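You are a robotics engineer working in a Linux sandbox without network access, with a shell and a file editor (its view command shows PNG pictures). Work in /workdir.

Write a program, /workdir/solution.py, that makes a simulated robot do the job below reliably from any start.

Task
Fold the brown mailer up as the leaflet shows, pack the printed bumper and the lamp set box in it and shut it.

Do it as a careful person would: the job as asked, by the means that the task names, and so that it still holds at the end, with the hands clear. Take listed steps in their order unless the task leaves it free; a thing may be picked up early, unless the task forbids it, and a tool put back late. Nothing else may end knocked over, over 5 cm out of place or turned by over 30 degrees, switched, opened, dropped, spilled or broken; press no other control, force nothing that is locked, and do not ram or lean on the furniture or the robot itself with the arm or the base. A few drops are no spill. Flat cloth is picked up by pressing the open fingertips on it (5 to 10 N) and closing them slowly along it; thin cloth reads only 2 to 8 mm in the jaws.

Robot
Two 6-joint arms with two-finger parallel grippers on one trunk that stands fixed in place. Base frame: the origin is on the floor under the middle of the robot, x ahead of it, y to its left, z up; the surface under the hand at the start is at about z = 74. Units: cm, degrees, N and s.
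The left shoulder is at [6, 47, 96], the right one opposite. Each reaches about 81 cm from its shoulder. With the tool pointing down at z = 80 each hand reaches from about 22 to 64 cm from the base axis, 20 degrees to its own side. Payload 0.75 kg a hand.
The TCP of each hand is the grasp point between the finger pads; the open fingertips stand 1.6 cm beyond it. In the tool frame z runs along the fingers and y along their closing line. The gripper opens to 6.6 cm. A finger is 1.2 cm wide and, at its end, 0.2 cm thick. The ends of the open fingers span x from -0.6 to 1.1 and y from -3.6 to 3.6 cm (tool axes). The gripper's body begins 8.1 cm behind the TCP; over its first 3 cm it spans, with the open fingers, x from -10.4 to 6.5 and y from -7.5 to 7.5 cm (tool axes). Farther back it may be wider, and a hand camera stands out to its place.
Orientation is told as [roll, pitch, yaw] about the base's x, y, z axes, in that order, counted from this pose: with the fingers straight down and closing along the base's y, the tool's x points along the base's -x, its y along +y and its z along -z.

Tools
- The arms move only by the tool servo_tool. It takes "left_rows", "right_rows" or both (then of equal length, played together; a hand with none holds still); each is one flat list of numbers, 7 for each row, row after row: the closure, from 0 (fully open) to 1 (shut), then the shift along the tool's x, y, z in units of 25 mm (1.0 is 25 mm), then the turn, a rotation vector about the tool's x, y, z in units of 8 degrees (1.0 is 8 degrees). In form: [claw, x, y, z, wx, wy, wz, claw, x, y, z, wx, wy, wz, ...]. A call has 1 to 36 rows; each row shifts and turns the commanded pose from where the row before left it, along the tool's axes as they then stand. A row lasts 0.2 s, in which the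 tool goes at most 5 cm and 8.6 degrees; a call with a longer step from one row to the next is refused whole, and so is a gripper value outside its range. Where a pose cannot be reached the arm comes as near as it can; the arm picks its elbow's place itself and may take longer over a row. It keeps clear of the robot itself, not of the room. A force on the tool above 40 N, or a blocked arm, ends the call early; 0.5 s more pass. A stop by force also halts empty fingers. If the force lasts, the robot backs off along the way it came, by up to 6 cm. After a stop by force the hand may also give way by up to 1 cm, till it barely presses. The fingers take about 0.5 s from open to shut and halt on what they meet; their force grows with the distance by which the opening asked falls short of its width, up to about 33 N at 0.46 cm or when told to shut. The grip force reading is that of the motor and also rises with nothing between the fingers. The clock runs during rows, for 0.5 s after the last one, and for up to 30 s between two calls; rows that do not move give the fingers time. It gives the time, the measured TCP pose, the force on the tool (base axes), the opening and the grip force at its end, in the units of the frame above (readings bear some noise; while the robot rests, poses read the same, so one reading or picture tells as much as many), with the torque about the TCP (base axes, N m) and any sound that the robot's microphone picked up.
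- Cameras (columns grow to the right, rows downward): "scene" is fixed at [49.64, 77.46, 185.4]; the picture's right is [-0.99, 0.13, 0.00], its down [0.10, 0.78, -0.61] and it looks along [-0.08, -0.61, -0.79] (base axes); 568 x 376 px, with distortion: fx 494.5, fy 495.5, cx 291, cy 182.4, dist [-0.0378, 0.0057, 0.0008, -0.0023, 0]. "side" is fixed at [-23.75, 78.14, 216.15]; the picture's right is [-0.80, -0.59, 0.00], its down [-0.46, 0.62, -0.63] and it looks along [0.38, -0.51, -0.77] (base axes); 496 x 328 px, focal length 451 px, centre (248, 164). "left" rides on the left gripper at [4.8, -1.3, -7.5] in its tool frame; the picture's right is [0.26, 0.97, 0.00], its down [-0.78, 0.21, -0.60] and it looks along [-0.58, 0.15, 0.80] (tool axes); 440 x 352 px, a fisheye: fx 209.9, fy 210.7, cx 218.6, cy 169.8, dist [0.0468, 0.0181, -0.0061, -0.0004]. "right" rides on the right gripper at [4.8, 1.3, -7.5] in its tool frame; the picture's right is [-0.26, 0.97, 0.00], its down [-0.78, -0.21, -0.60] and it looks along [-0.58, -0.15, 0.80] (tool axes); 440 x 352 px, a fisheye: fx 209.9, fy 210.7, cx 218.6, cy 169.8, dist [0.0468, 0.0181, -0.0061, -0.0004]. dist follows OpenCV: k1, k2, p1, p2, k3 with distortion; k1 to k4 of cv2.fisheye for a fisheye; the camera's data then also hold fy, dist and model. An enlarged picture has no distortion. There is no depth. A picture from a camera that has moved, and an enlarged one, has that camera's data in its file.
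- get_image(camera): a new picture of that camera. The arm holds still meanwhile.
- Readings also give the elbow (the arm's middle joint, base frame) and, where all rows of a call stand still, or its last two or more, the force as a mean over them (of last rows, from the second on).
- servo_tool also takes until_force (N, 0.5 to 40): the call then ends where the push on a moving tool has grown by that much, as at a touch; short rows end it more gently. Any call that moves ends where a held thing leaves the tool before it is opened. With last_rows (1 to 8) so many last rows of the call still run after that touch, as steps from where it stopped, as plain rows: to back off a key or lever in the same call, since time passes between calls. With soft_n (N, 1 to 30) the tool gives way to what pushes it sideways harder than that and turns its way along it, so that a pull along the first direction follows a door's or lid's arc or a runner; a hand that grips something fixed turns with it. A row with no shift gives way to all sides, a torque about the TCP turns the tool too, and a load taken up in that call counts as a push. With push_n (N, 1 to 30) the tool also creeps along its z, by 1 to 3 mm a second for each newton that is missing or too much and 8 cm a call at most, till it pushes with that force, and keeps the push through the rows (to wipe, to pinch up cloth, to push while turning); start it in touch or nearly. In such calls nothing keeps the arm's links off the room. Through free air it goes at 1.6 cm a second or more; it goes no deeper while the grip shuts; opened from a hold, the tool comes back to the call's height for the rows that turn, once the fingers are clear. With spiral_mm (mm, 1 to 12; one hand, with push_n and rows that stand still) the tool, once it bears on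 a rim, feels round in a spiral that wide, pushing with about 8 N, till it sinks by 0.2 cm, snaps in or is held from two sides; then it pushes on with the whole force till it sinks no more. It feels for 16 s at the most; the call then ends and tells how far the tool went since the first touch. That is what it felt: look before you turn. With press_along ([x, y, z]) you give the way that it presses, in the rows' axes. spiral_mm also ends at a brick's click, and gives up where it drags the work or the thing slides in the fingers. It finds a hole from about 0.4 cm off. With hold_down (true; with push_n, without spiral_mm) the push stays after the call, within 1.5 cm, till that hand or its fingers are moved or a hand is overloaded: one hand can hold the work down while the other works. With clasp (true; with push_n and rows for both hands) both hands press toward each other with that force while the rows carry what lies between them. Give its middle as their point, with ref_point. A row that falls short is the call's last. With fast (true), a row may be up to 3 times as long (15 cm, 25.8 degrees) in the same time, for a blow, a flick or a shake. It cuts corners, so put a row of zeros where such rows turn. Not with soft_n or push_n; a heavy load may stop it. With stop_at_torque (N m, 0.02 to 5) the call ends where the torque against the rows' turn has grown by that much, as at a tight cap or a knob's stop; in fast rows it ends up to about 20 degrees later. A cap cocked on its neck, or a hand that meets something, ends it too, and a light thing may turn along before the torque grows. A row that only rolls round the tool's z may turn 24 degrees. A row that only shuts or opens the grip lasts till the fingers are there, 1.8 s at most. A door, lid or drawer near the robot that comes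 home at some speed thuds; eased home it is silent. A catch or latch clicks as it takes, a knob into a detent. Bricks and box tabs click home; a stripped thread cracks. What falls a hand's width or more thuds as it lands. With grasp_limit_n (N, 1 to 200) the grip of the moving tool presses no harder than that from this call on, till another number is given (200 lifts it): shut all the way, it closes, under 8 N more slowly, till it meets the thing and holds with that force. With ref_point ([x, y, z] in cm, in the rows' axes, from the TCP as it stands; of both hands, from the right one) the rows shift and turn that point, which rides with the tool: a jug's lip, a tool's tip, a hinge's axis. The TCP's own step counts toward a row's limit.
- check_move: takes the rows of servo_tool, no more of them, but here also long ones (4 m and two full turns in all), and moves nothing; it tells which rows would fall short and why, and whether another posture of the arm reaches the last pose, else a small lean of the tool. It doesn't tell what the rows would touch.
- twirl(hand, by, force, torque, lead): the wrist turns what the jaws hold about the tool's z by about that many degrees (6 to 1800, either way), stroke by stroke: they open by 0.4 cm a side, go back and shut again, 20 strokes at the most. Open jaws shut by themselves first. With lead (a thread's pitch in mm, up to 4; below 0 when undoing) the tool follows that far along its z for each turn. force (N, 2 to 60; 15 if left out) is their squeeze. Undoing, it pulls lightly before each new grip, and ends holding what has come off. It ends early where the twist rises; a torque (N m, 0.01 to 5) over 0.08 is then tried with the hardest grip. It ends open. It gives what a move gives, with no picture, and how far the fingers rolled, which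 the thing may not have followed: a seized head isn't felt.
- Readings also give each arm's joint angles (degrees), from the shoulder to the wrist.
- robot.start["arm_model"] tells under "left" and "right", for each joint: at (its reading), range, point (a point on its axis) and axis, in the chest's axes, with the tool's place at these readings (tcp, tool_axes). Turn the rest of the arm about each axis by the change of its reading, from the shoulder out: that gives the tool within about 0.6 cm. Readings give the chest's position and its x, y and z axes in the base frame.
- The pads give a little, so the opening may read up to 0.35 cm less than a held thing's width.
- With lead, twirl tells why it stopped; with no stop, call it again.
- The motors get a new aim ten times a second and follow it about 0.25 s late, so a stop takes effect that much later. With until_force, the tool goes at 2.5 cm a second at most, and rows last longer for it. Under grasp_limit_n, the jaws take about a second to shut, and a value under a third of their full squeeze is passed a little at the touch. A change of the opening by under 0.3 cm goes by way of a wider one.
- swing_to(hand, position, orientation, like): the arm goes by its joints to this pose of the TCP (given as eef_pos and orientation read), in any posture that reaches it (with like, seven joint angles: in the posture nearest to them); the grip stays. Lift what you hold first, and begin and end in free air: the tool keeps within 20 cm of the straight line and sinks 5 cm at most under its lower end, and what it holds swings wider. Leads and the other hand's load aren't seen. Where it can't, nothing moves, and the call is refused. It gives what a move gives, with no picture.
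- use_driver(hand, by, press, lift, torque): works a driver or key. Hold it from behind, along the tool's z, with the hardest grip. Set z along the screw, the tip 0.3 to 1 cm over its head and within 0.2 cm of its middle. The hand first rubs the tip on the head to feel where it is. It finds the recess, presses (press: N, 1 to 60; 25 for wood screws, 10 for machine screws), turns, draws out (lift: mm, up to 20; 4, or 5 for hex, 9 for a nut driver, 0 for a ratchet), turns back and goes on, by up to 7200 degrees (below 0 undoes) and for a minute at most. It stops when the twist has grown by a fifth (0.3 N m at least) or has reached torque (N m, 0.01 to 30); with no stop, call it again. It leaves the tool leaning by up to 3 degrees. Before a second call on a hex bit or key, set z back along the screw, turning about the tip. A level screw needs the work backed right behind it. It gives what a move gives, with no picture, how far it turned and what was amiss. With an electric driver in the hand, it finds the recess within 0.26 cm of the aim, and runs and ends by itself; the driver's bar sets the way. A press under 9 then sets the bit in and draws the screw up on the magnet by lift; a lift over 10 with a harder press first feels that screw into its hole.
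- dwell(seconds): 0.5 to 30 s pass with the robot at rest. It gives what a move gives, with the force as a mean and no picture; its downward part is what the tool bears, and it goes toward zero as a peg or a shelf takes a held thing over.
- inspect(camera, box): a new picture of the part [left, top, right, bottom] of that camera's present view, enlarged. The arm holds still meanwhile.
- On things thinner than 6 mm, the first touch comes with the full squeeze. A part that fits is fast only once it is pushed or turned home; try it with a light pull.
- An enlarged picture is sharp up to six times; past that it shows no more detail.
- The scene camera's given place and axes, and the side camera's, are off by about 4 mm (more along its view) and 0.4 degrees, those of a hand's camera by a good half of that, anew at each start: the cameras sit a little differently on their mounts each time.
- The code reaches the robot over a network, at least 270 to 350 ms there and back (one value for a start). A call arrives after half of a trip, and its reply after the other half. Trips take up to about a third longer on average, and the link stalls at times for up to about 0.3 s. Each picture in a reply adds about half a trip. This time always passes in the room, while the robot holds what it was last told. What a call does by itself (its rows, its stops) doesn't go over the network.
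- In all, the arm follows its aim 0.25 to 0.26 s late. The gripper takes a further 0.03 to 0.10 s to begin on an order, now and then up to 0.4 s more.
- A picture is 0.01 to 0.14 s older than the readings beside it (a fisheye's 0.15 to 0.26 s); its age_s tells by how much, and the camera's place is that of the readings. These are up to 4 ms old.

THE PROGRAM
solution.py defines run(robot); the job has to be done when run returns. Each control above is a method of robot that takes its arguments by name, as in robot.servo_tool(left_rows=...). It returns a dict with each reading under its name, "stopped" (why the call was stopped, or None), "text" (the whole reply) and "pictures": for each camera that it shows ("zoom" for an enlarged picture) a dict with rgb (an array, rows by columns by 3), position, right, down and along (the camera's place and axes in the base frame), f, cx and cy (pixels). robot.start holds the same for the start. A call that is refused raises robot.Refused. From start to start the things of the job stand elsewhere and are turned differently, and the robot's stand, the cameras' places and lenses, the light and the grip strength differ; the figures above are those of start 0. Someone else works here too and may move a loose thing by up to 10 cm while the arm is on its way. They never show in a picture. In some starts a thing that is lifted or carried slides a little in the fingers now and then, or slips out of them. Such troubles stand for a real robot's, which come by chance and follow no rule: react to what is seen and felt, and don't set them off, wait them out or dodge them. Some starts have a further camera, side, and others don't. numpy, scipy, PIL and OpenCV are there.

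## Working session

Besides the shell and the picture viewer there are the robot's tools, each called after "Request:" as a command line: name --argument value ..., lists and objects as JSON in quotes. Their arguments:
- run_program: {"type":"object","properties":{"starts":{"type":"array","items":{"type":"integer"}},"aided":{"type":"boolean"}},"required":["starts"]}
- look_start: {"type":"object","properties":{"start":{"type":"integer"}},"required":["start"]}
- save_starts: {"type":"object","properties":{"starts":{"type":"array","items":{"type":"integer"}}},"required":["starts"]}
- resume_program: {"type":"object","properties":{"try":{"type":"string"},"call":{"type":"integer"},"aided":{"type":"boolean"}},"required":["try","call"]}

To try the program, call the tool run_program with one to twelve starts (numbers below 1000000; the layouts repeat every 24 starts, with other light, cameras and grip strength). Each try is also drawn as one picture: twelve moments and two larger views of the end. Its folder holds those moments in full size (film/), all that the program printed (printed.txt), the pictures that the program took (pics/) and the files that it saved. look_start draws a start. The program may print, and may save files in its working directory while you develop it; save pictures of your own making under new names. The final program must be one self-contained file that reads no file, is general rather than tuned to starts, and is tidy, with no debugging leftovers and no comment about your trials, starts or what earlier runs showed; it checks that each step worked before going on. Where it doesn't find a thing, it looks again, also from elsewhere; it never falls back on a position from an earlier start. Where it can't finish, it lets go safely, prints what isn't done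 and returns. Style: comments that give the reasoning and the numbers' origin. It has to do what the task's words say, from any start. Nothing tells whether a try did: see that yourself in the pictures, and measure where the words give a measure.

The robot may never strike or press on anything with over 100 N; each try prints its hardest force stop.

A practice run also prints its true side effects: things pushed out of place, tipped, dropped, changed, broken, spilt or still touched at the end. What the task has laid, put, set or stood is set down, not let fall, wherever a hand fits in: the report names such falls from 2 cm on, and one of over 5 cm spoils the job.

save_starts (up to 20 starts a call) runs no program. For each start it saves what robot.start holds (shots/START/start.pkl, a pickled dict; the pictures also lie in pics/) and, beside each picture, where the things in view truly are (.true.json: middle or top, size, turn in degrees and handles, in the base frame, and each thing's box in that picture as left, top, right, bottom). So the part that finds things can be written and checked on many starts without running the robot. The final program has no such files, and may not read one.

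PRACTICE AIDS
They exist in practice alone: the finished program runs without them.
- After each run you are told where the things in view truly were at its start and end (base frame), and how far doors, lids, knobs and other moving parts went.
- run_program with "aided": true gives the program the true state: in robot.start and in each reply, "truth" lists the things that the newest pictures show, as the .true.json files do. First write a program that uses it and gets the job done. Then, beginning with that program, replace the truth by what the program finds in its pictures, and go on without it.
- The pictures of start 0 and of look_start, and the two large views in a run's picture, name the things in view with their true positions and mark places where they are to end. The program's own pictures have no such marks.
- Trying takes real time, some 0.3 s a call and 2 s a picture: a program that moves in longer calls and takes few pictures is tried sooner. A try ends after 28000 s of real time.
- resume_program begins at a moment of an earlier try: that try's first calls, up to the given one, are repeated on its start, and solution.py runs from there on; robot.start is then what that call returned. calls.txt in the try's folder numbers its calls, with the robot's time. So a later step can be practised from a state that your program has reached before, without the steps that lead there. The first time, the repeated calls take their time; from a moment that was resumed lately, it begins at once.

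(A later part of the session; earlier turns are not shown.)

```bash
cd /workdir && cat src/c_fold.py
```

```text
# ---------------------------------------------------------------------------------------------------- folding the tray

class Unfinished(Exception):
    pass


FRONT, BACK = -1, 1
NAME = {FRONT: 'front', BACK: 'back'}
ROOM = np.array([0, 0, TABLE]), 0.      # the frame for way points in base coordinates
PINCHED = 0.08                          # shut fingers read about 0.01 when empty and 0.15 or more on one layer of card
# How an end wall is swung by its ear: the fingers' spin on the ear, the wall's angles and the ear's angle at each. The ear
# turns from inward to outward on the way, which keeps the wrist within its range and the hand off the card. The back wall
# goes farther than the front one because the lid's weight draws it back.
SWING = {FRONT: (48, [0, 50, 90, 110, 140], [85, 85, 0, -25, -40]),
         BACK: (35, [0, 30, 60, 90, 110, 140, 162], [80, 72, 38, -5, -45, -58, -72])}
# Postures like those of the folds to come; a look at the flat mailer from each shows the arms' errors there.
SURVEY = [P(0, 14, 12, 0, 10, 0), P(0, 11, 10, -20, 0, 0), P(0, 11, 10, 20, 0, 0), P(-5, 8, 5, 0, 25, 90),
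          P(0, 14, 8, 0, 20, -90), P(3, 9, 5, -5, 65, -90), P(5, 11, 4, 7, 55, -99), P(-1, 11, 7, 0, 8, -180)]
BESIDE = P(0, 20, 13, 0, 20, -90)       # from here the hand camera sees its side of the half folded mailer


def on_ear(end, wall, ear, spin, gap=0., jaw=0, away=0., dy=0.):
    """The way point that pinches the middle of an end wall's ear, with wall and ear at these angles from flat."""
    c, s = polar(1, wall)
    up, inward, Y = np.array([end * c, 0, s]), np.array([-end * s, 0, c]), np.array([0, 1., 0])
    c, s = polar(1, ear)
    along, normal = c * Y + s * inward, c * inward - s * Y
    c, s = polar(1, spin)
    z = -(c * along + s * up)
    tip = np.array([5.15 * end, 8.5 + dy, 0.15]) + 2.3 * up + 2.1 * along - away * z
    back, out, roll = Rot.from_matrix(np.c_[np.cross(-normal, z), -normal, z] @ DOWN).as_euler('YXZ', degrees=True)
    return P(*tip, back, -out, wrap(roll + 60 * end) - 60 * end, gap, jaw)


class Folder(Eyes):
    def hover(self):
        """Both hands over the near half of the mailer (the cameras look ahead), as far as both reach."""
        middle = np.clip(self.world([4, 0, 0]) - [5, 0, 0], [28, -8, TABLE], [41, 8, TABLE])
        self.both([P(0, 14, 16, 0, 10, 0)], 20, 80, frame=(middle, 0.))

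    def find_blank(self):
        """Searches all cameras' pictures for the flat mailer; the hands stand elsewhere each time, as they hide part of it."""
        for x, y in ((32, 18), (28, 28), (38, 14)):
            self.both([P(x, y, 28)], 20, 80, frame=ROOM)
            views = self.fixed_views() + [self.view(hand) for hand in SIDE]
            guesses = [view.search(pieces(), [40, 0], 26, np.arange(-180, 180, 3.)) for view in views]
            _, self.origin, self.heading = max(guesses, key=lambda guess: guess[0])
            self.hover()
            # Only the lid tells the mailer's two ends apart, so each guess is also tried half a turn round.
            if self.adopt([(origin, heading + turn) for _, origin, heading in guesses for turn in (0, 180)], self.pictures(*SIDE)):
                return
        raise Unfinished('the mailer was not found')

    def find_again(self):
        self.hover()
        if self.refresh(*SIDE, cm=1, deg=2):
            return
        if self.standing:
            raise Unfinished('the mailer was lost from sight')
        self.find_blank()

    def on_card(self, point, margin):
        """Whether a point is on the flat mailer, taken as three rectangles (lengthwise, side walls, ears) grown by margin."""
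        x, y = abs(self.local(point)[:2]) - margin
        return abs(self.local(point)[0] - 5) - margin < 15.9 and y < 8.2 or x < 5.2 and y < 20.9 or x < 10.7 and y < 12.7

    def drag(self, x):
        """Slides the mailer, under two shut fingertips 20 cm apart, till it lies square with its base at this x."""
        F = lambda z: P(0, 10, z, 0, 8, 0, 0)
        usable = lambda p: self.on_card(p, -1.4) and not (self.standing and self.local(p)[0] < 0)

        def fingers():
            left, right = (self.read(hand)[0] * [1, 1, 0] for hand in SIDE)
            return (left + right) / 2 + [0, 0, TABLE], np.degrees(np.arctan2(right[0] - left[0], left[1] - right[1]))
        for attempt in range(14):
            self.heading = wrap(self.heading)
            # The mailer turns about the middle of its outline, where it sweeps least, and by no more than the wrists allow.
            pivot = self.world([4, 0, 0])
            shift, turn = [x + 4, 1, TABLE] - pivot, float(np.clip(-self.heading, -50, 50))
            if np.linalg.norm(shift) < 1.2 + 0.1 * attempt and abs(turn) < 3 + 0.3 * attempt:
                return
            if np.linalg.norm(shift) > 4 and abs(turn) > 40:
                turn = 0.
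            carried = lambda p: pivot + shift + rot('Z', turn) @ (p - pivot)
            span = rot('Z', -turn / 2) @ [0, 10, 0]
            spots = [pivot + [i, j, 0] for i in range(-10, 11) for j in range(-10, 11)]
            spot = min((p for p in spots if usable(p + span) and usable(p - span)),
                       key=lambda p: sum(((q - [38, 0, TABLE])**2).sum() for q in (p, carried(p))))
            # Each hand is sent half a centimetre below where the card stops it, which presses with about 6 N.
            lead, depth = [F(9), F(1.5), F(1), F(0.4)], {hand: 0. for hand in SIDE}
            for _ in range(6):
                self.move({hand: lead + [F(depth[hand])] for hand in SIDE}, 20, frame=(spot, -turn / 2))
                lead, lack = [], {hand: max(0, 0.5 - self.lag(hand)[2]) for hand in SIDE}
                if max(lack.values()) < 0.12:
                    break
                depth = {hand: depth[hand] - lack[hand] for hand in SIDE}
            # The soft arms fall short against the friction; a second move makes up for that.
            (start, start_angle), aim, aim_angle = fingers(), carried(spot), turn / 2
            for _ in range(2):
                moved = self.move({hand: [F(depth[hand])] for hand in SIDE}, 6, 18, frame=(aim, aim_angle))
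                at, angle = fingers()
                if not moved:
                    break
                aim = aim + np.clip(carried(start) - at, -1.5, 1.5)
                aim_angle += np.clip(start_angle + turn - angle, -8, 8)
            self.origin = at + rot('Z', angle - start_angle) @ (self.origin - start)
            self.heading += angle - start_angle
            self.both([F(0.6), F(10)], 10, frame=(at, angle))
            if not self.refresh(*SIDE, cm=1, deg=2):
                self.find_again()
        raise Unfinished('the mailer could not be slid into place')

    def survey(self):
        for pose in SURVEY:
            self.both([pose], 20, 80)
            self.refresh(*SIDE, cm=0, deg=0)
        self.both([P(0, 16, 12, 0, 10, 0)], 20, 80)

    def hold(self, hand, x, y, out):
        """Holds flat card down with the shut fingertips; with its own friction, much over 17 N would stop the arm."""
        F = lambda z: P(x, y, z, 0, out, 0, 0)
        self.go(hand, [F(7), F(1.5), F(1), F(0.6), F(0.3)], 20)
        self.press(hand, 17)

    def unhold(self, hand, up):
        self.step(hand, [(0, up, 0)])
        self.settle(hand)

    def lift_edge(self, hand, x, edge, length, roll, push):
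        """Gets one finger of the open hand under a flap that lies flat, with its cut edge at Y = edge and its crease length within.

        The pad is pushed against the edge, by a command that lies push cm beyond it, and lifts it by friction along its arc.
        That breaks the crease; the flap then stays high enough for the finger to go under. Gives by how much the edge was felt
        farther out than thought.
        """
        floor = 0.
        F = lambda y, z, dx=0: P(x + dx, y, floor + z, 0, 8, roll, OPEN, 1 if roll == 0 else -1)
        # The edge is only 0.3 high, so the table is felt for first, and then the edge.
        lead = [F(edge + 1, 5), F(edge + 1.1, 1.2), F(edge + 1.15, 0.6), F(edge + 1.2, 0.2)]
        for aim in np.arange(-0.3, -1.6, -0.35):
            self.go(hand, lead + [F(edge + 1.25, aim)], 20)
            lead = []
            if self.lag(hand)[2] > 0.25:
                break
        floor = aim + self.lag(hand)[2]
        # The arm's give carries the finger forward along the edge, which the offset of -0.35 in X takes back.
        lead, last, behind = [F(edge + 1.2, 0)], np.inf, 0.
        for aim in np.arange(edge - 0.7, edge - 2.8, -0.4):
            if not self.go(hand, lead + [F(aim, 0.3 * max(0, behind - 0.2), -0.35)], 3):
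                return 0.
            lead, behind = [], self.lag(hand)[1]
            felt = aim + behind
            if last - felt < 0.17 and behind > 0.6 or behind > 1.4:
                break
            last = felt
        else:
            return 0.
        A = lambda f, r=length, d=push, dx=-0.35: F(felt - length + polar(r, f)[0] - d, 0.3 + polar(r, f)[1], dx)
        self.go(hand, [A(f) for f in np.linspace(0, 48, 7)], 5)
        self.go(hand, [A(48, length, 0, 0), A(40, length + 1, 0, 0), A(20, length + 1.2, 0, 0), F(felt + 1, 0.4), F(felt + 0.3, 0.3)], 10)
        self.go(hand, [F(felt - 0.7, 0.35), A(15, length - 0.3, 0.7, 0), A(30, length - 1, 0.7, 0), A(42, length - 1.5, 0.5, 0)], 5)
        return felt + 0.1 - edge

    def take_ear(self, hand, end, place):
        """Lifts an end wall's ear and pinches it; gives lift_edge's offset. The wall's own crease is too stiff to lift by its edge."""
        holder, x = OTHER[hand], 7.5 * end
        F = lambda y, z, gap: P(x, y, z, 0, 8, 0, gap, 1)
        for attempt in range(5):
            if np.linalg.norm(self.origin - [place, 1, TABLE]) > 3.5 or abs(self.heading) > 9:
                self.drag(place)
            self.move({hand: [P(x, 14, 10, 0, 8, 0)], holder: [P(4 * end, 8, 10, 0, 18, 0, 0)]}, 20)
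            expected = self.origin
            self.hold(holder, 4 * end, 5, 18)
            self.refresh(hand)
            if np.linalg.norm(self.origin - expected) < 2:
                dy = self.lift_edge(hand, x, 13.15, 4.65, 0, 1.2 + 0.15 * (attempt % 3))
                shut, ajar = on_ear(end, 0, 82, 15, dy=dy), on_ear(end, 0, 82, 15, 3, 1, dy=dy + 0.4)
                self.go(hand, [F(9.7 + dy, 2.2, 4.5), ajar, shut, shut], 6)
                if self.width(hand) > PINCHED:
                    self.lying -= {(NAME[end] + ' ear', 1)}
                    return dy
                self.go(hand, [ajar, ajar, F(11, 7, 4)], 10)
            self.unhold(holder, 7)
        raise Unfinished(f'the {NAME[end]} wall could not be taken by its ear')

    def wall(self, end, place):
        """Folds the front or back wall up, with its left ear for a handle."""
        hand, holder = 'left', 'right'
        spin, walls, ears = SWING[end]
        dy = self.take_ear(hand, end, place)
        # The holder moves out to the side flap, beyond the sweep of the wall and the lid's wing.
        self.unhold(holder, 7)
        self.hold(holder, 0, 17.5, 20)
        self.refresh(hand)
        # The crease is broken with the fingers square on the ear; then they take the spin that the rest of the swing needs.
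        A = lambda f, *grip: on_ear(end, f, np.interp(f, [0, 30], [82, np.interp(30, walls, ears)]), *grip, dy=dy)
        self.go(hand, [A(f, 15) for f in (10, 20, 30, 40, 50, 62, 62, 62)], 6)
        self.go(hand, [A(f, 15) for f in (50, 40, 30)] + [A(30, 15, 1.2, 1)] * 2, 6)
        self.go(hand, [A(30, (15 + spin) / 2, 1.2, 1), A(30, spin, 1.2, 1), A(30, spin), A(30, spin)], 6)
        # Near the end of the swing the arm is sent lower, to make up for its give. Held there, the crease sets in 6 s.
        G = lambda f, **grip: (on_ear(end, f, np.interp(f, walls, ears), spin, dy=dy, **grip)
                               - P(0, 0, np.interp(f, [135, 162], [0, 1.5]), gap=0))
        self.go(hand, [G(f) for f in np.linspace(35, 90, 12)], 6)
        self.go(hand, [G(f) for f in np.linspace(95, 140, 10)], 6)
        for f in np.linspace(140, walls[-1], 4)[1:]:
            self.go(hand, [G(f)], 6)
        self.wait(6)
        if self.width(hand) < PINCHED:
            raise Unfinished(f'the {NAME[end]} wall slipped from the fingers')
        self.go(hand, [G(f) for f in np.linspace(walls[-1], 88, 14)[1:]], 6)
        self.go(hand, [G(88, gap=2.5), G(88, gap=2.5), G(88, gap=2.5, away=7)], 10)
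        self.settle(hand)
        self.unhold(holder, 9)
        self.lying -= {(part, s) for part in (NAME[end] + ' ear', 'front' if end == FRONT else 'lid') for s in (1, -1)}
        self.standing.append(([4.6 * end, -13.5, -1], [6.8 * end, 13.5, 6.2]))
        if end == BACK:
            self.standing.append(([5, -13, 5], [10, 13, 21]))
        self.go(hand, [P(0, 18, 12, 0, 10, 0, 0)], 20)
        self.refresh(*SIDE, cm=1, deg=3)

    def over(self, hand, roll, gap=0.):
        """Goes to the hand's own side of the tray and rolls there, clear of the lid."""
        self.go(hand, [P(-4, 20, 14, 0, 10, self.goal[hand][6], gap), P(-4, 20, 14, 0, 10, roll, gap)], 20, 80)

    def inspect_side(self, hand):
        self.go(hand, [BESIDE], 20, 80)
        self.settle(hand)
        self.refresh(hand, cm=0.4, deg=1.5)

    def grab(self, hand, y, out, place, tilt):
        """Pinches the front wall from above, carries the mailer square to x = place, and presses it on the table.

        The hand leans out of the other one's way; tilt is the wall's lean inward.
        """
        F = lambda z, gap, x=-5.2, back=0: P(x, y, z, back, out, 90, gap)
        for _ in range(3):
            self.over(hand, 90, 4)
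            self.go(hand, [F(9, 4.5, -5.5)], 20, 80)
            # The fingers shut slowly: a jolt would let the back wall sag.
            self.go(hand, [F(3.2, 4.5, -5.5), *[F(3.2, gap) for gap in np.linspace(4, 0, 11)], F(3.2, 0)], 10)
            if PINCHED < self.width(hand) < 0.7:
                break
            self.step(hand, [(0, 0, 4), (0, 0, 4), (0, 8, 4)])
            self.over(hand, -90, OPEN)
            self.inspect_side(hand)
        else:
            raise Unfinished('the front wall could not be gripped')
        self.origin, self.heading = np.array([place, 0, TABLE]), 0.
        self.go(hand, [F(3.3, 0, -5.2, tilt)], 6, 15)
        self.press(hand, 15)
        self.origin = self.origin + (self.read(hand)[0] - self.goal[hand][:3]) * [1, 1, 0]
        self.unsure(0.4, 1)

    def ungrab(self, hand):
        self.relax(hand)
        self.step(hand, [(0, 0, 1), (0, 0, 2), (-0.3, 0, 4), (-0.3, 7, 4)], 15)
        self.over(hand, 90, 4)
        self.settle(hand)

    def sweep(self, hand, end, plane, hinge, low, back, radius, give):
        """Folds an ear or wing right round against its upright panel, which stands at X = end * plane; whether it got there.

        The hand comes from the side. One finger pushes the flap round its hinge (at Y = hinge), following the panel as that
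        gives way inward, and the other backs the panel. At last both clamp the two layers, which the opening shows.
        """
        def B(f, behind, r=None):
            y, n = polar(r or np.interp(f, [118, 150], [radius, 2.6]), f)
            n += np.interp(f, [0, 30, 70, 110], [0, give, give, 0])
            z = low + np.interp(f, [65, 110], [0, 0.3])
            return P(end * (plane - n), hinge + y, z, back, 65, -90, np.clip(n + behind, 0, OPEN), -end)
        near, z = B(-50, 2.8, 4.5), low + 0.3
        self.go(hand, [np.r_[near[0], 17, low + 2.4, near[3:]]], 20, 80)
        self.settle(hand)
        self.go(hand, [near], 10)
        self.go(hand, [B(f, 2.8) for f in range(-30, 91, 20)], 5)
        # The backing finger stays wide till its tip is well past the corner, in whose groove it would catch.
        self.go(hand, [B(105, 2.5), B(118, 2)], 5)
        self.go(hand, [B(135, 0.15), B(150, 0.15)], 5)
        self.go(hand, [P(end * (plane - 0.3), hinge - 2.3, z, back, 65, -90, 0)] * 3, 4)
        if not 0.3 < self.width(hand) < 1:
            self.go(hand, [P(end * (plane + 0.5), y, z, back, 65, -90, 2.5) for y in (hinge - 2.3, hinge + 7)], 6)
            return False
        self.wait(3)
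        # The panel stays backed while the flap springs out to where it rests, at about 100 degrees.
        self.go(hand, [B(150, 0.15), B(130, 0.15), B(110, 0.15), B(95, 1.2),
                       P(end * (plane - 3.1), hinge + 2.5, z + 1, back, 65, -90, 5, -end),
                       P(end * (plane - 3.1), 16, z + 3.4, back, 65, -90, 3, -end)], 8)
        return True

    def ear(self, hand, end):
        if abs(self.goal[hand][6] + 90) > 20:
            self.over(hand, -90)
        for attempt in range(4):
            self.inspect_side(hand)
            # Lower than 3.5 the hand camera would touch the side flap.
            if self.sweep(hand, end, 5.28, 8.5, 3.5, -5 * end, 3.2, 0.4 + 0.25 * (attempt % 3)):
                self.standing.append(([0.4 * end, 7.2 * SIDE[hand], -1], [5 * end, 9 * SIDE[hand], 5.8]))
                return
        raise Unfinished(f'the {hand} {NAME[end]} ear is not folded in')

    def nudge(self, hand):
        """Pushes the back wall past upright by the lid's wing and lets go slowly. Sagging, it would lift its ears into the roll."""
        F = lambda x, y=10.3: P(x, y, 12, 0, 65, -90, OPEN, 1)
        self.go(hand, [F(8.5, 17), F(8.5)], 15, 80)
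        self.go(hand, [F(4.4), F(4.4)], 3)
        self.go(hand, [F(6.8)], 1.2)
        self.go(hand, [F(8), F(8, 17)], 12)

    def side_wall(self, hand):
        """Raises a side wall and rolls its inner half down over the ears. Its creases lie at Y = 8.82, 14.63 and 15.31."""
        F = lambda y, z, gap=OPEN, jaw=-1, out=8: P(-2.8, y, z, 0, out, -180, gap, jaw)
        self.over(hand, -90, OPEN)
        # Lifted by its edge, the flap folds at the outermost crease; the inner wall then stands up and is pinched.
        for attempt in range(4):
            self.inspect_side(hand)
            self.go(hand, [P(-2.8, 20, 14, 0, 8, -180)], 20, 80)
            dy = self.lift_edge(hand, -2.8, 20.85, 5.85, -180, 1.2 + 0.15 * (attempt % 3))
            self.go(hand, [F(dy + 16.6, 3.2, 4.5), F(dy + 16.1, 3.3, 3), F(dy + 15.6, 3.4, 0, 0), F(dy + 15.6, 3.4, 0, 0)], 5)
            if self.width(hand) > PINCHED:
                break
            self.go(hand, [F(dy + 16.3, 3.4, 3), F(dy + 16.3, 3.4, 3), F(dy + 18, 12, 4)], 10)
        else:
            raise Unfinished(f'the {hand} side wall could not be lifted')

        def A(outer):
            """Holds the inner wall near upright while the outer one stands at this angle."""
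            lean = 82 + outer / 8
            y, z = np.add(polar(5.81, outer), polar(np.interp(outer, [40, 90], [3.4, 3.05]), lean))
            return F(dy + 9.27 - outer / 200 + y, z + 0.15, 0, 0, 90 - lean)
        self.go(hand, [A(f) for f in range(10, 91, 10)], 6)
        self.lying -= {('flap', SIDE[hand])}
        # The middle crease is still unbroken and would not take part in the roll. The fingers pinch the narrow top panel and tilt
        # it against the outer wall. They come down beyond where that wall springs back to (Y = 13.3), so as not to snag on it.
        O = lambda y, z, gap, out=12: P(-0.9, y, z, -9, out, -180, gap, -1)
        self.go(hand, [F(8.8, 9.7, 3.4, -1, -3), O(12, 9, 3.4, 5), O(14.2, 8, 3.6), O(14.2, 4.6, 3.6), O(12, 5.2, 3.4)], 8)
        self.go(hand, [O(10.1, 5.8, 3.0)] * 2, 6)
        self.go(hand, [O(10.1, 5.8, 1.5), O(10.1, 5.8, 0), O(10.1, 5.8, 0)])
        if self.width(hand) < PINCHED:
            raise Unfinished(f'the {hand} side wall slipped from the fingers')
        for outer, lean in ((68, 88), (56, 98), (45, 108)):
            y, z = polar(5.55, outer)
            self.go(hand, [O(9 + y, z + 0.15, 0, 90 - lean)] * 2, 5)
        self.wait(2)
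        self.go(hand, [O(13.8, 4.2, 3, -10)] * 2)
        self.go(hand, [O(14.8, 6, 4, 0), O(14.8, 12.5, 4, 0), F(21, 12.5, 3, 0, 12)], 12)
        self.roll(hand)

    def crease(self, hand):
        """Folds the top panel right down once, so that in the roll it gives way before the inner wall does.

        The hand comes from the side. Its lower finger stands the outer wall up and slides down it, which guides the upper one
        onto the top panel, 0.8 within the wall, whatever the arm's errors.
        """
        V = lambda y, z, gap, out=62: P(0, y, z, 0, out, 0, gap, 1)
        clear = lambda roll: P(-2.8, 21, 12.5, 0, 12, roll, 3)
        self.go(hand, [clear(-180), clear(0), V(18, 3.6, 3, 45)], 20, 80)
        self.settle(hand)
        self.go(hand, [V(12.5, 3.7, 3, 50), V(11, 4.3, 3, 58), V(8.8, 4.9, 3)], 6)
        # The panel lies flat with the lower finger at z = 4.6; sent 1.3 lower, the arm presses with about 12 N.
        self.go(hand, [V(8.8, 4.9, 2.2), V(8.8, 4.3, 1.7), V(8.8, 3.3, 1.7)], 3)
        self.wait(3)
        self.go(hand, [V(8.8, 4.6, 1.7), V(9.2, 4.7, 3), V(11, 4.3, 3, 58), V(14, 4, 3, 50), V(18, 5, 3, 45)], 6)
        self.go(hand, [clear(0), clear(-180)], 20, 80)
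        self.settle(hand)

    def roll(self, hand):
        """Rolls the inner wall over and down till its tab is heard to click into the slot; without that it would spring open."""
        inner = lambda y, z, gap: P(-1.4, y, z, -7, 17, -180, gap, 1)
        outer = lambda z, gap, out, y=8.9: P(-1.4, y, z, -7, out, -180, gap, -1)
        astride = lambda z, gap, y=8.5, out=0: P(-1.4, y, z, -7, out, -180, gap)
        on_top = lambda z: P(0, 8.5, z, -15, 0, -180, 0)
        self.clicks = 0
        # The inner finger pushes the wall upright and goes on over its ridge (Y = 8.5, 6 high).
        lead = [inner(y, z, 4) for y, z in ((19, 6), (14, 6), (10.5, 6.6), (8.6, 6.8), (7.6, 6.8))] + [inner(7.2, 6.2, 3.6)]
        for _ in range(4):
            self.crease(hand)
            self.go(hand, lead, 8)
            # The outer finger presses the outer wall against the ears. That puts the inner one close to the ridge, where its wipe
            # keeps the top panel down; farther out it would lever the inner wall over the ears' edges.
            wipe = [outer(5.2, 1.6, 18, 8.7), outer(4.8, 1.5, 16, 8.7), outer(4.1, 1.9, 10, 8.7), outer(3.2, 2.3, 5, 8.7),
                    outer(2.4, 2.7, 2), outer(1.8, 2.9, 0)]
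            if all(self.go(hand, [p, p], 4) and self.lag(hand)[2] < 1.2 for p in wipe):
                # The fingers close gently on the foot and draw it down, which takes the tab to the slot.
                for gaps in ((2.5, 2.0, 1.6, 1.2, 0.8), (1.3, 0.8), (1.3, 0.8)):
                    for gap in gaps:
                        self.go(hand, [outer(1.8, gap, 2)] * 3, 4)
                    self.go(hand, [outer(1.3, 0.75, -2), outer(0.7, 0.75, -6), outer(0.7, 0.75, -6)], 3)
                    if self.clicks:
                        break
                    self.step(hand, [(0, 0, 1.3)] * 3)
                self.go(hand, [astride(1.2, 3, out=-4)] * 2)
            self.go(hand, [astride(7.5, 3), astride(7.5, 0)], 10)
            self.settle(hand)
            # A press on the ridge seats the tab.
            self.go(hand, [on_top(7.3)])
            self.go(hand, [on_top(5.6)] * 2, 3)
            self.go(hand, [on_top(8), astride(9, 3, 16, 12)], 10)
            if self.clicks:
                return
            # Sprung open, the wall is too limp to be pushed by its inner half; the outer finger brings it back and stays behind it.
            lead = [outer(8, 6, 18, 16), outer(3.8, 6, 18, 15), outer(4.3, 5, 18, 11), outer(5, 3.6, 18, 8.9)]
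        raise Unfinished(f'the {hand} side wall has not clicked home')
```

```bash
cd /workdir && cat src/a_core.py
```

```text
"""Folds the brown mailer as its leaflet shows, packs the printed bumper and the lamp set box in it and shuts it.

Units are cm, degrees, N and s. The mailer's frame has its origin on the table under the middle of the base panel, X toward
the lid and Y to the left. The mailer is first slid square in front of the robot, lid away, where both hands reach it alike;
so way points are written for the left hand and mirrored for the right one. At each fold one hand holds and the other folds.

A crease keeps only a little over half of a fold, so each panel is folded far past the angle at which it is to stay.
"""
import re

import cv2
import numpy as np
from scipy.spatial.transform import Rotation as Rot

# ---------------------------------------------------------------------------------------------------------------- arms

SIDE = {'left': 1, 'right': -1}
OTHER = {'left': 'right', 'right': 'left'}
TABLE = 74.0
OPEN = 6.6
DOWN = np.diag([-1., 1., -1.])          # the tool's axes at orientation [0, 0, 0]
TIP = np.array([0.25, 0., 1.6])         # the middle of the finger ends, in the tool frame
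# From the arm model: shoulder to elbow, elbow to wrist, wrist to TCP, and the angle by which the elbow is set forward.
UPPER, FORE, HAND, CRANK = 30.59, 30.0, 19.97, 11.31
# Friction makes each joint trail its command by about this much, and the shoulder sags; both are added to the commands.
PLAY = np.array([0.22, 1.15, 0.5, 0.3, 0.35, 0.3])
SAG = np.array([0., -0.2, 0., 0., 0., 0.])


def rot(axes, angles):
    return Rot.from_euler(axes, angles, degrees=True).as_matrix()


def unit(v):
    return np.asarray(v, float) / np.linalg.norm(v)


def angle_of(R):
    return np.degrees(Rot.from_matrix(R).magnitude())


def wrap(deg):
    return (deg + 180) % 360 - 180


def polar(r, deg):
    return r * np.cos(np.radians(deg)), r * np.sin(np.radians(deg))


def ik(hand, tip, R):
    """The six joint angles for a pose of the fingertips, and the wrist's distance from the shoulder."""
    s = SIDE[hand]
    w = tip - R @ TIP - HAND * R[:, 2] - [6., 47. * s, 96.]
    azimuth, far = np.arctan2(w[1], w[0]), np.linalg.norm(w)
    d = min(far, UPPER + FORE - 1e-3)
    line = np.arctan2(np.hypot(w[0], w[1]), w[2])
    upper = line - np.arccos((UPPER**2 + d**2 - FORE**2) / (2 * UPPER * d))
    fore = line + np.arccos((FORE**2 + d**2 - UPPER**2) / (2 * FORE * d))
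    wrist = Rot.from_matrix(Rot.from_euler('ZY', [azimuth, fore]).as_matrix().T @ R).as_euler('ZYZ', degrees=True)
    shoulder = np.degrees(upper) - CRANK
    return np.array([-s * np.degrees(azimuth), shoulder, np.degrees(fore) - shoulder, -s * wrist[0], wrist[1], -s * wrist[2]]), far


def fk(hand, q):
    s = SIDE[hand]
    azimuth, upper, fore = np.radians([-s * q[0], q[1] + CRANK, q[1] + q[2]])
    out, up = UPPER * np.sin(upper) + FORE * np.sin(fore), UPPER * np.cos(upper) + FORE * np.cos(fore)
    wrist = np.array([6 + out * np.cos(azimuth), 47 * s + out * np.sin(azimuth), 96 + up])
    R = Rot.from_euler('ZY', [azimuth, fore]).as_matrix() @ rot('ZYZ', [-s * q[3], q[4], -s * q[5]])
    return wrist + HAND * R[:, 2] + R @ TIP, R


def attitude(hand, heading, back, out, roll):
    s = SIDE[hand]
    return rot('ZYX', [heading, back, -s * out]) @ rot('Z', s * roll) @ DOWN


def P(x, y, z, back=0., out=0., roll=0., gap=OPEN, jaw=0):
    """A way point for the fingertips.

    back leans the hand toward the lid and out toward its own side. At roll 0 and -180 the fingers close along Y; at -90 and
    90 they close along X, with the hand camera outward and inward. gap is the opening. The point is the middle between the
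    fingers or, with jaw = 1 or -1, the pad of one of them, which then stays put while the opening changes.
    """
    return np.array([x, y, z, back, out, roll, gap, jaw], float)


class Arms:
    """Turns way points into servo rows, allowing for the arms' friction and for the errors that the cameras have shown."""

    def __init__(self, robot):
        self.robot, self.reply, self.clicks, self.carrying = robot, robot.start, 0, False
        self.origin, self.heading = np.array([35., 0., TABLE]), 0.
        # For each hand: the goal (tip, heading, back, out, roll, gap), the pose last commanded, the side of its play on
        # which each joint stands, and the errors (6 joint zeros, 3 of the shoulder's place, 6 of the camera's mount).
        self.goal, self.sent, self.slack, self.error = {}, {}, {}, {}
        for hand in SIDE:
            self.goal[hand] = np.r_[np.zeros(7), self.reply[hand + '_width']]
            self.error[hand] = np.zeros(15)
            self.restart(hand)

    def call(self, name, **args):
        reply = getattr(self.robot, name)(**args)
        if 'left_eef_pos' in reply:
            self.reply = reply
        self.clicks += 'click' in reply['text']
        return reply

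    def raw(self, hand):
        R = rot('xyz', self.reply[hand + '_orientation']) @ DOWN
        return np.array(self.reply[hand + '_eef_pos']) + R @ TIP, R

    def read(self, hand):
        """The pose of the fingertips, corrected by the arm's errors."""
        (tip, R), error = self.raw(hand), self.error[hand]
        q = ik(hand, tip, R)[0]
        (p0, R0), (p1, R1) = fk(hand, q), fk(hand, q + error[:6])
        return tip + p1 - p0 + error[6:9], R1 @ R0.T @ R

    def restart(self, hand):
        """After a stop the robot commands the measured pose, so the goal is set to it too."""
        self.sent[hand], (tip, R) = self.raw(hand), self.read(hand)
        s, g = SIDE[hand], self.goal[hand]
        back, out, roll = Rot.from_matrix(rot('Z', -g[3]) @ R @ DOWN).as_euler('YXZ', degrees=True)
        self.goal[hand] = np.r_[tip, g[3], back, -s * out, wrap(s * roll - g[6]) + g[6], g[7]]
        self.slack[hand] = np.zeros(6)

    def settle(self, hand):
        """In free air: takes the gap between reading and goal as an error in the command last sent."""
        tip, R = self.read(hand)
        goal_tip, goal_R = self.pose(hand, self.goal[hand])
        p, sent_R = self.sent[hand]
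        self.sent[hand] = p + tip - goal_tip, R @ goal_R.T @ sent_R

    def world(self, p):
        return self.origin + rot('Z', self.heading) @ np.asarray(p, float)

    def local(self, p):
        return (np.asarray(p, float) - self.origin) @ rot('Z', self.heading)

    def resolve(self, hand, p, frame=None):
        s, (origin, heading) = SIDE[hand], frame or (self.origin, self.heading)
        R = attitude(hand, heading, *p[3:6])
        tip = origin + rot('Z', heading) @ [p[0], s * p[1], p[2]] - s * p[7] * p[6] / 2 * R[:, 1]
        return np.r_[tip, heading, p[3:7]]

    def pose(self, hand, goal):
        return goal[:3], attitude(hand, *goal[3:7])

    def lag(self, hand):
        """How far the hand is held off its goal. The arm is a spring, so this tells of a touch better than the force does."""
        return rot('Z', -self.heading) @ (self.read(hand)[0] - self.goal[hand][:3]) * [1, SIDE[hand], 1]

    def width(self, hand):
        return self.reply[hand + '_width']

    def move(self, paths, speed=12., turn=40., frame=None, **options):
        """Runs the hands' way points together, in the mailer's frame or another (origin, heading); False if it was stopped."""
        steps = {h: [] for h in paths}
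        at = {h: self.goal[h] for h in paths}
        for i in range(max(len(path) for path in paths.values())):
            to = {h: self.resolve(h, path[min(i, len(path) - 1)], frame) for h, path in paths.items()}
            seconds = max(max(np.linalg.norm(d[:3]) / speed, np.linalg.norm(d[3:7]) / turn, abs(d[7]) / 10)
                          for d in (to[h] - at[h] for h in paths))
            n = max(1, int(np.ceil(seconds / 0.2 - 1e-6)))
            for h in paths:
                steps[h] += [at[h] + (to[h] - at[h]) * (j + 1) / n for j in range(n)]
            at = to
        return self.follow(steps, **options)

    def go(self, hand, path, *pace, **options):
        return self.move({hand: path}, *pace, **options)

    def both(self, path, *pace, **options):
        return self.move({hand: path for hand in SIDE}, *pace, **options)

    def step(self, hand, moves, *pace, **options):
        """Way points (x, z, gap) counted from the hand's present goal, in its present attitude."""
        g = self.goal[hand]
        return self.go(hand, [P(x, 0, z, *g[4:7], gap) for x, z, gap in moves], *pace, frame=(g[:3], g[3]), **options)

    def follow(self, steps, **options):
        rows, step_of_row = {h: [] for h in steps}, []
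        joints = {h: ik(h, self.goal[h][:3] - self.error[h][6:9], self.pose(h, self.goal[h])[1])[0] for h in steps}
        for i in range(len(next(iter(steps.values())))):
            aim = {}
            for h in steps:
                tip, R = self.pose(h, steps[h][i])
                q = ik(h, tip - self.error[h][6:9], R)[0]
                # A joint's play is taken up in the way that it turns; under 0.08 degrees a row, only in part.
                self.slack[h] = np.clip(self.slack[h] + (q - joints[h]) / 0.08, -1, 1)
                joints[h], aim[h] = q, fk(h, q - self.error[h][:6] + self.slack[h] * PLAY + SAG)
            # A row may take 5 cm and 8.6 degrees at the most.
            n = int(np.ceil(max(max(np.linalg.norm(aim[h][0] - self.sent[h][0]) / 4.6,
                                    angle_of(self.sent[h][1].T @ aim[h][1]) / 8.4, 1) for h in steps)))
            step_of_row += [i] * n
            for h in steps:
                (p0, R0), (p1, R1) = self.sent[h], aim[h]
                twist = Rot.from_matrix(R0.T @ R1).as_rotvec() / n
                for j in range(1, n + 1):
                    p, R = self.sent[h]
                    next_p, next_R = p0 + (p1 - p0) * j / n, R0 @ Rot.from_rotvec(twist * j).as_matrix()
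                    shift = R.T @ (next_p - next_R @ TIP - p + R @ TIP)
                    rows[h].append([np.clip(1 - steps[h][i][7] / OPEN, 0, 1), *(shift / 2.5), *(np.degrees(twist) / 8)])
                    self.sent[h] = next_p, next_R
                self.goal[h] = steps[h][i]
        for i in range(0, len(step_of_row), 36):
            reply = self.call('servo_tool', **{h + '_rows': [float(v) for row in rows[h][i:i + 36] for v in row] for h in rows}, **options)
            if reply['stopped'] or 'short' in reply['text']:
                for h in SIDE:
                    self.restart(h)
                # Card that slides out from between the fingers ends a call too; that is no trouble unless a thing is carried.
                slid = re.search(r'row (\d+).*left the tool', reply['stopped'] or '')
                if not slid or self.carrying:
                    return False
                done = step_of_row[min(i + int(slid[1]), len(step_of_row)) - 1]
                return self.follow({h: path[done:] for h, path in steps.items()}, **options)
        return True

    def press(self, hand, newton):
        """Presses straight down, and keeps pressing while the other hand works."""
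        along = self.sent[hand][1].T @ [0., 0., -1.]
        claw = float(np.clip(1 - self.goal[hand][7] / OPEN, 0, 1))
        self.call('servo_tool', **{hand + '_rows': [claw, 0, 0, 0, 0, 0, 0] * 8}, push_n=newton,
                  press_along=[float(v) for v in along], hold_down=True)

    def relax(self, hand):
        """Ends a press: a stop on force sets the command to the measured pose, so the load goes without a sideways jerk."""
        self.restart(hand)
        self.step(hand, [(0, -1.2, self.goal[hand][7])], 2, until_force=1)

    def wait(self, seconds):
        self.call('dwell', seconds=seconds)
```

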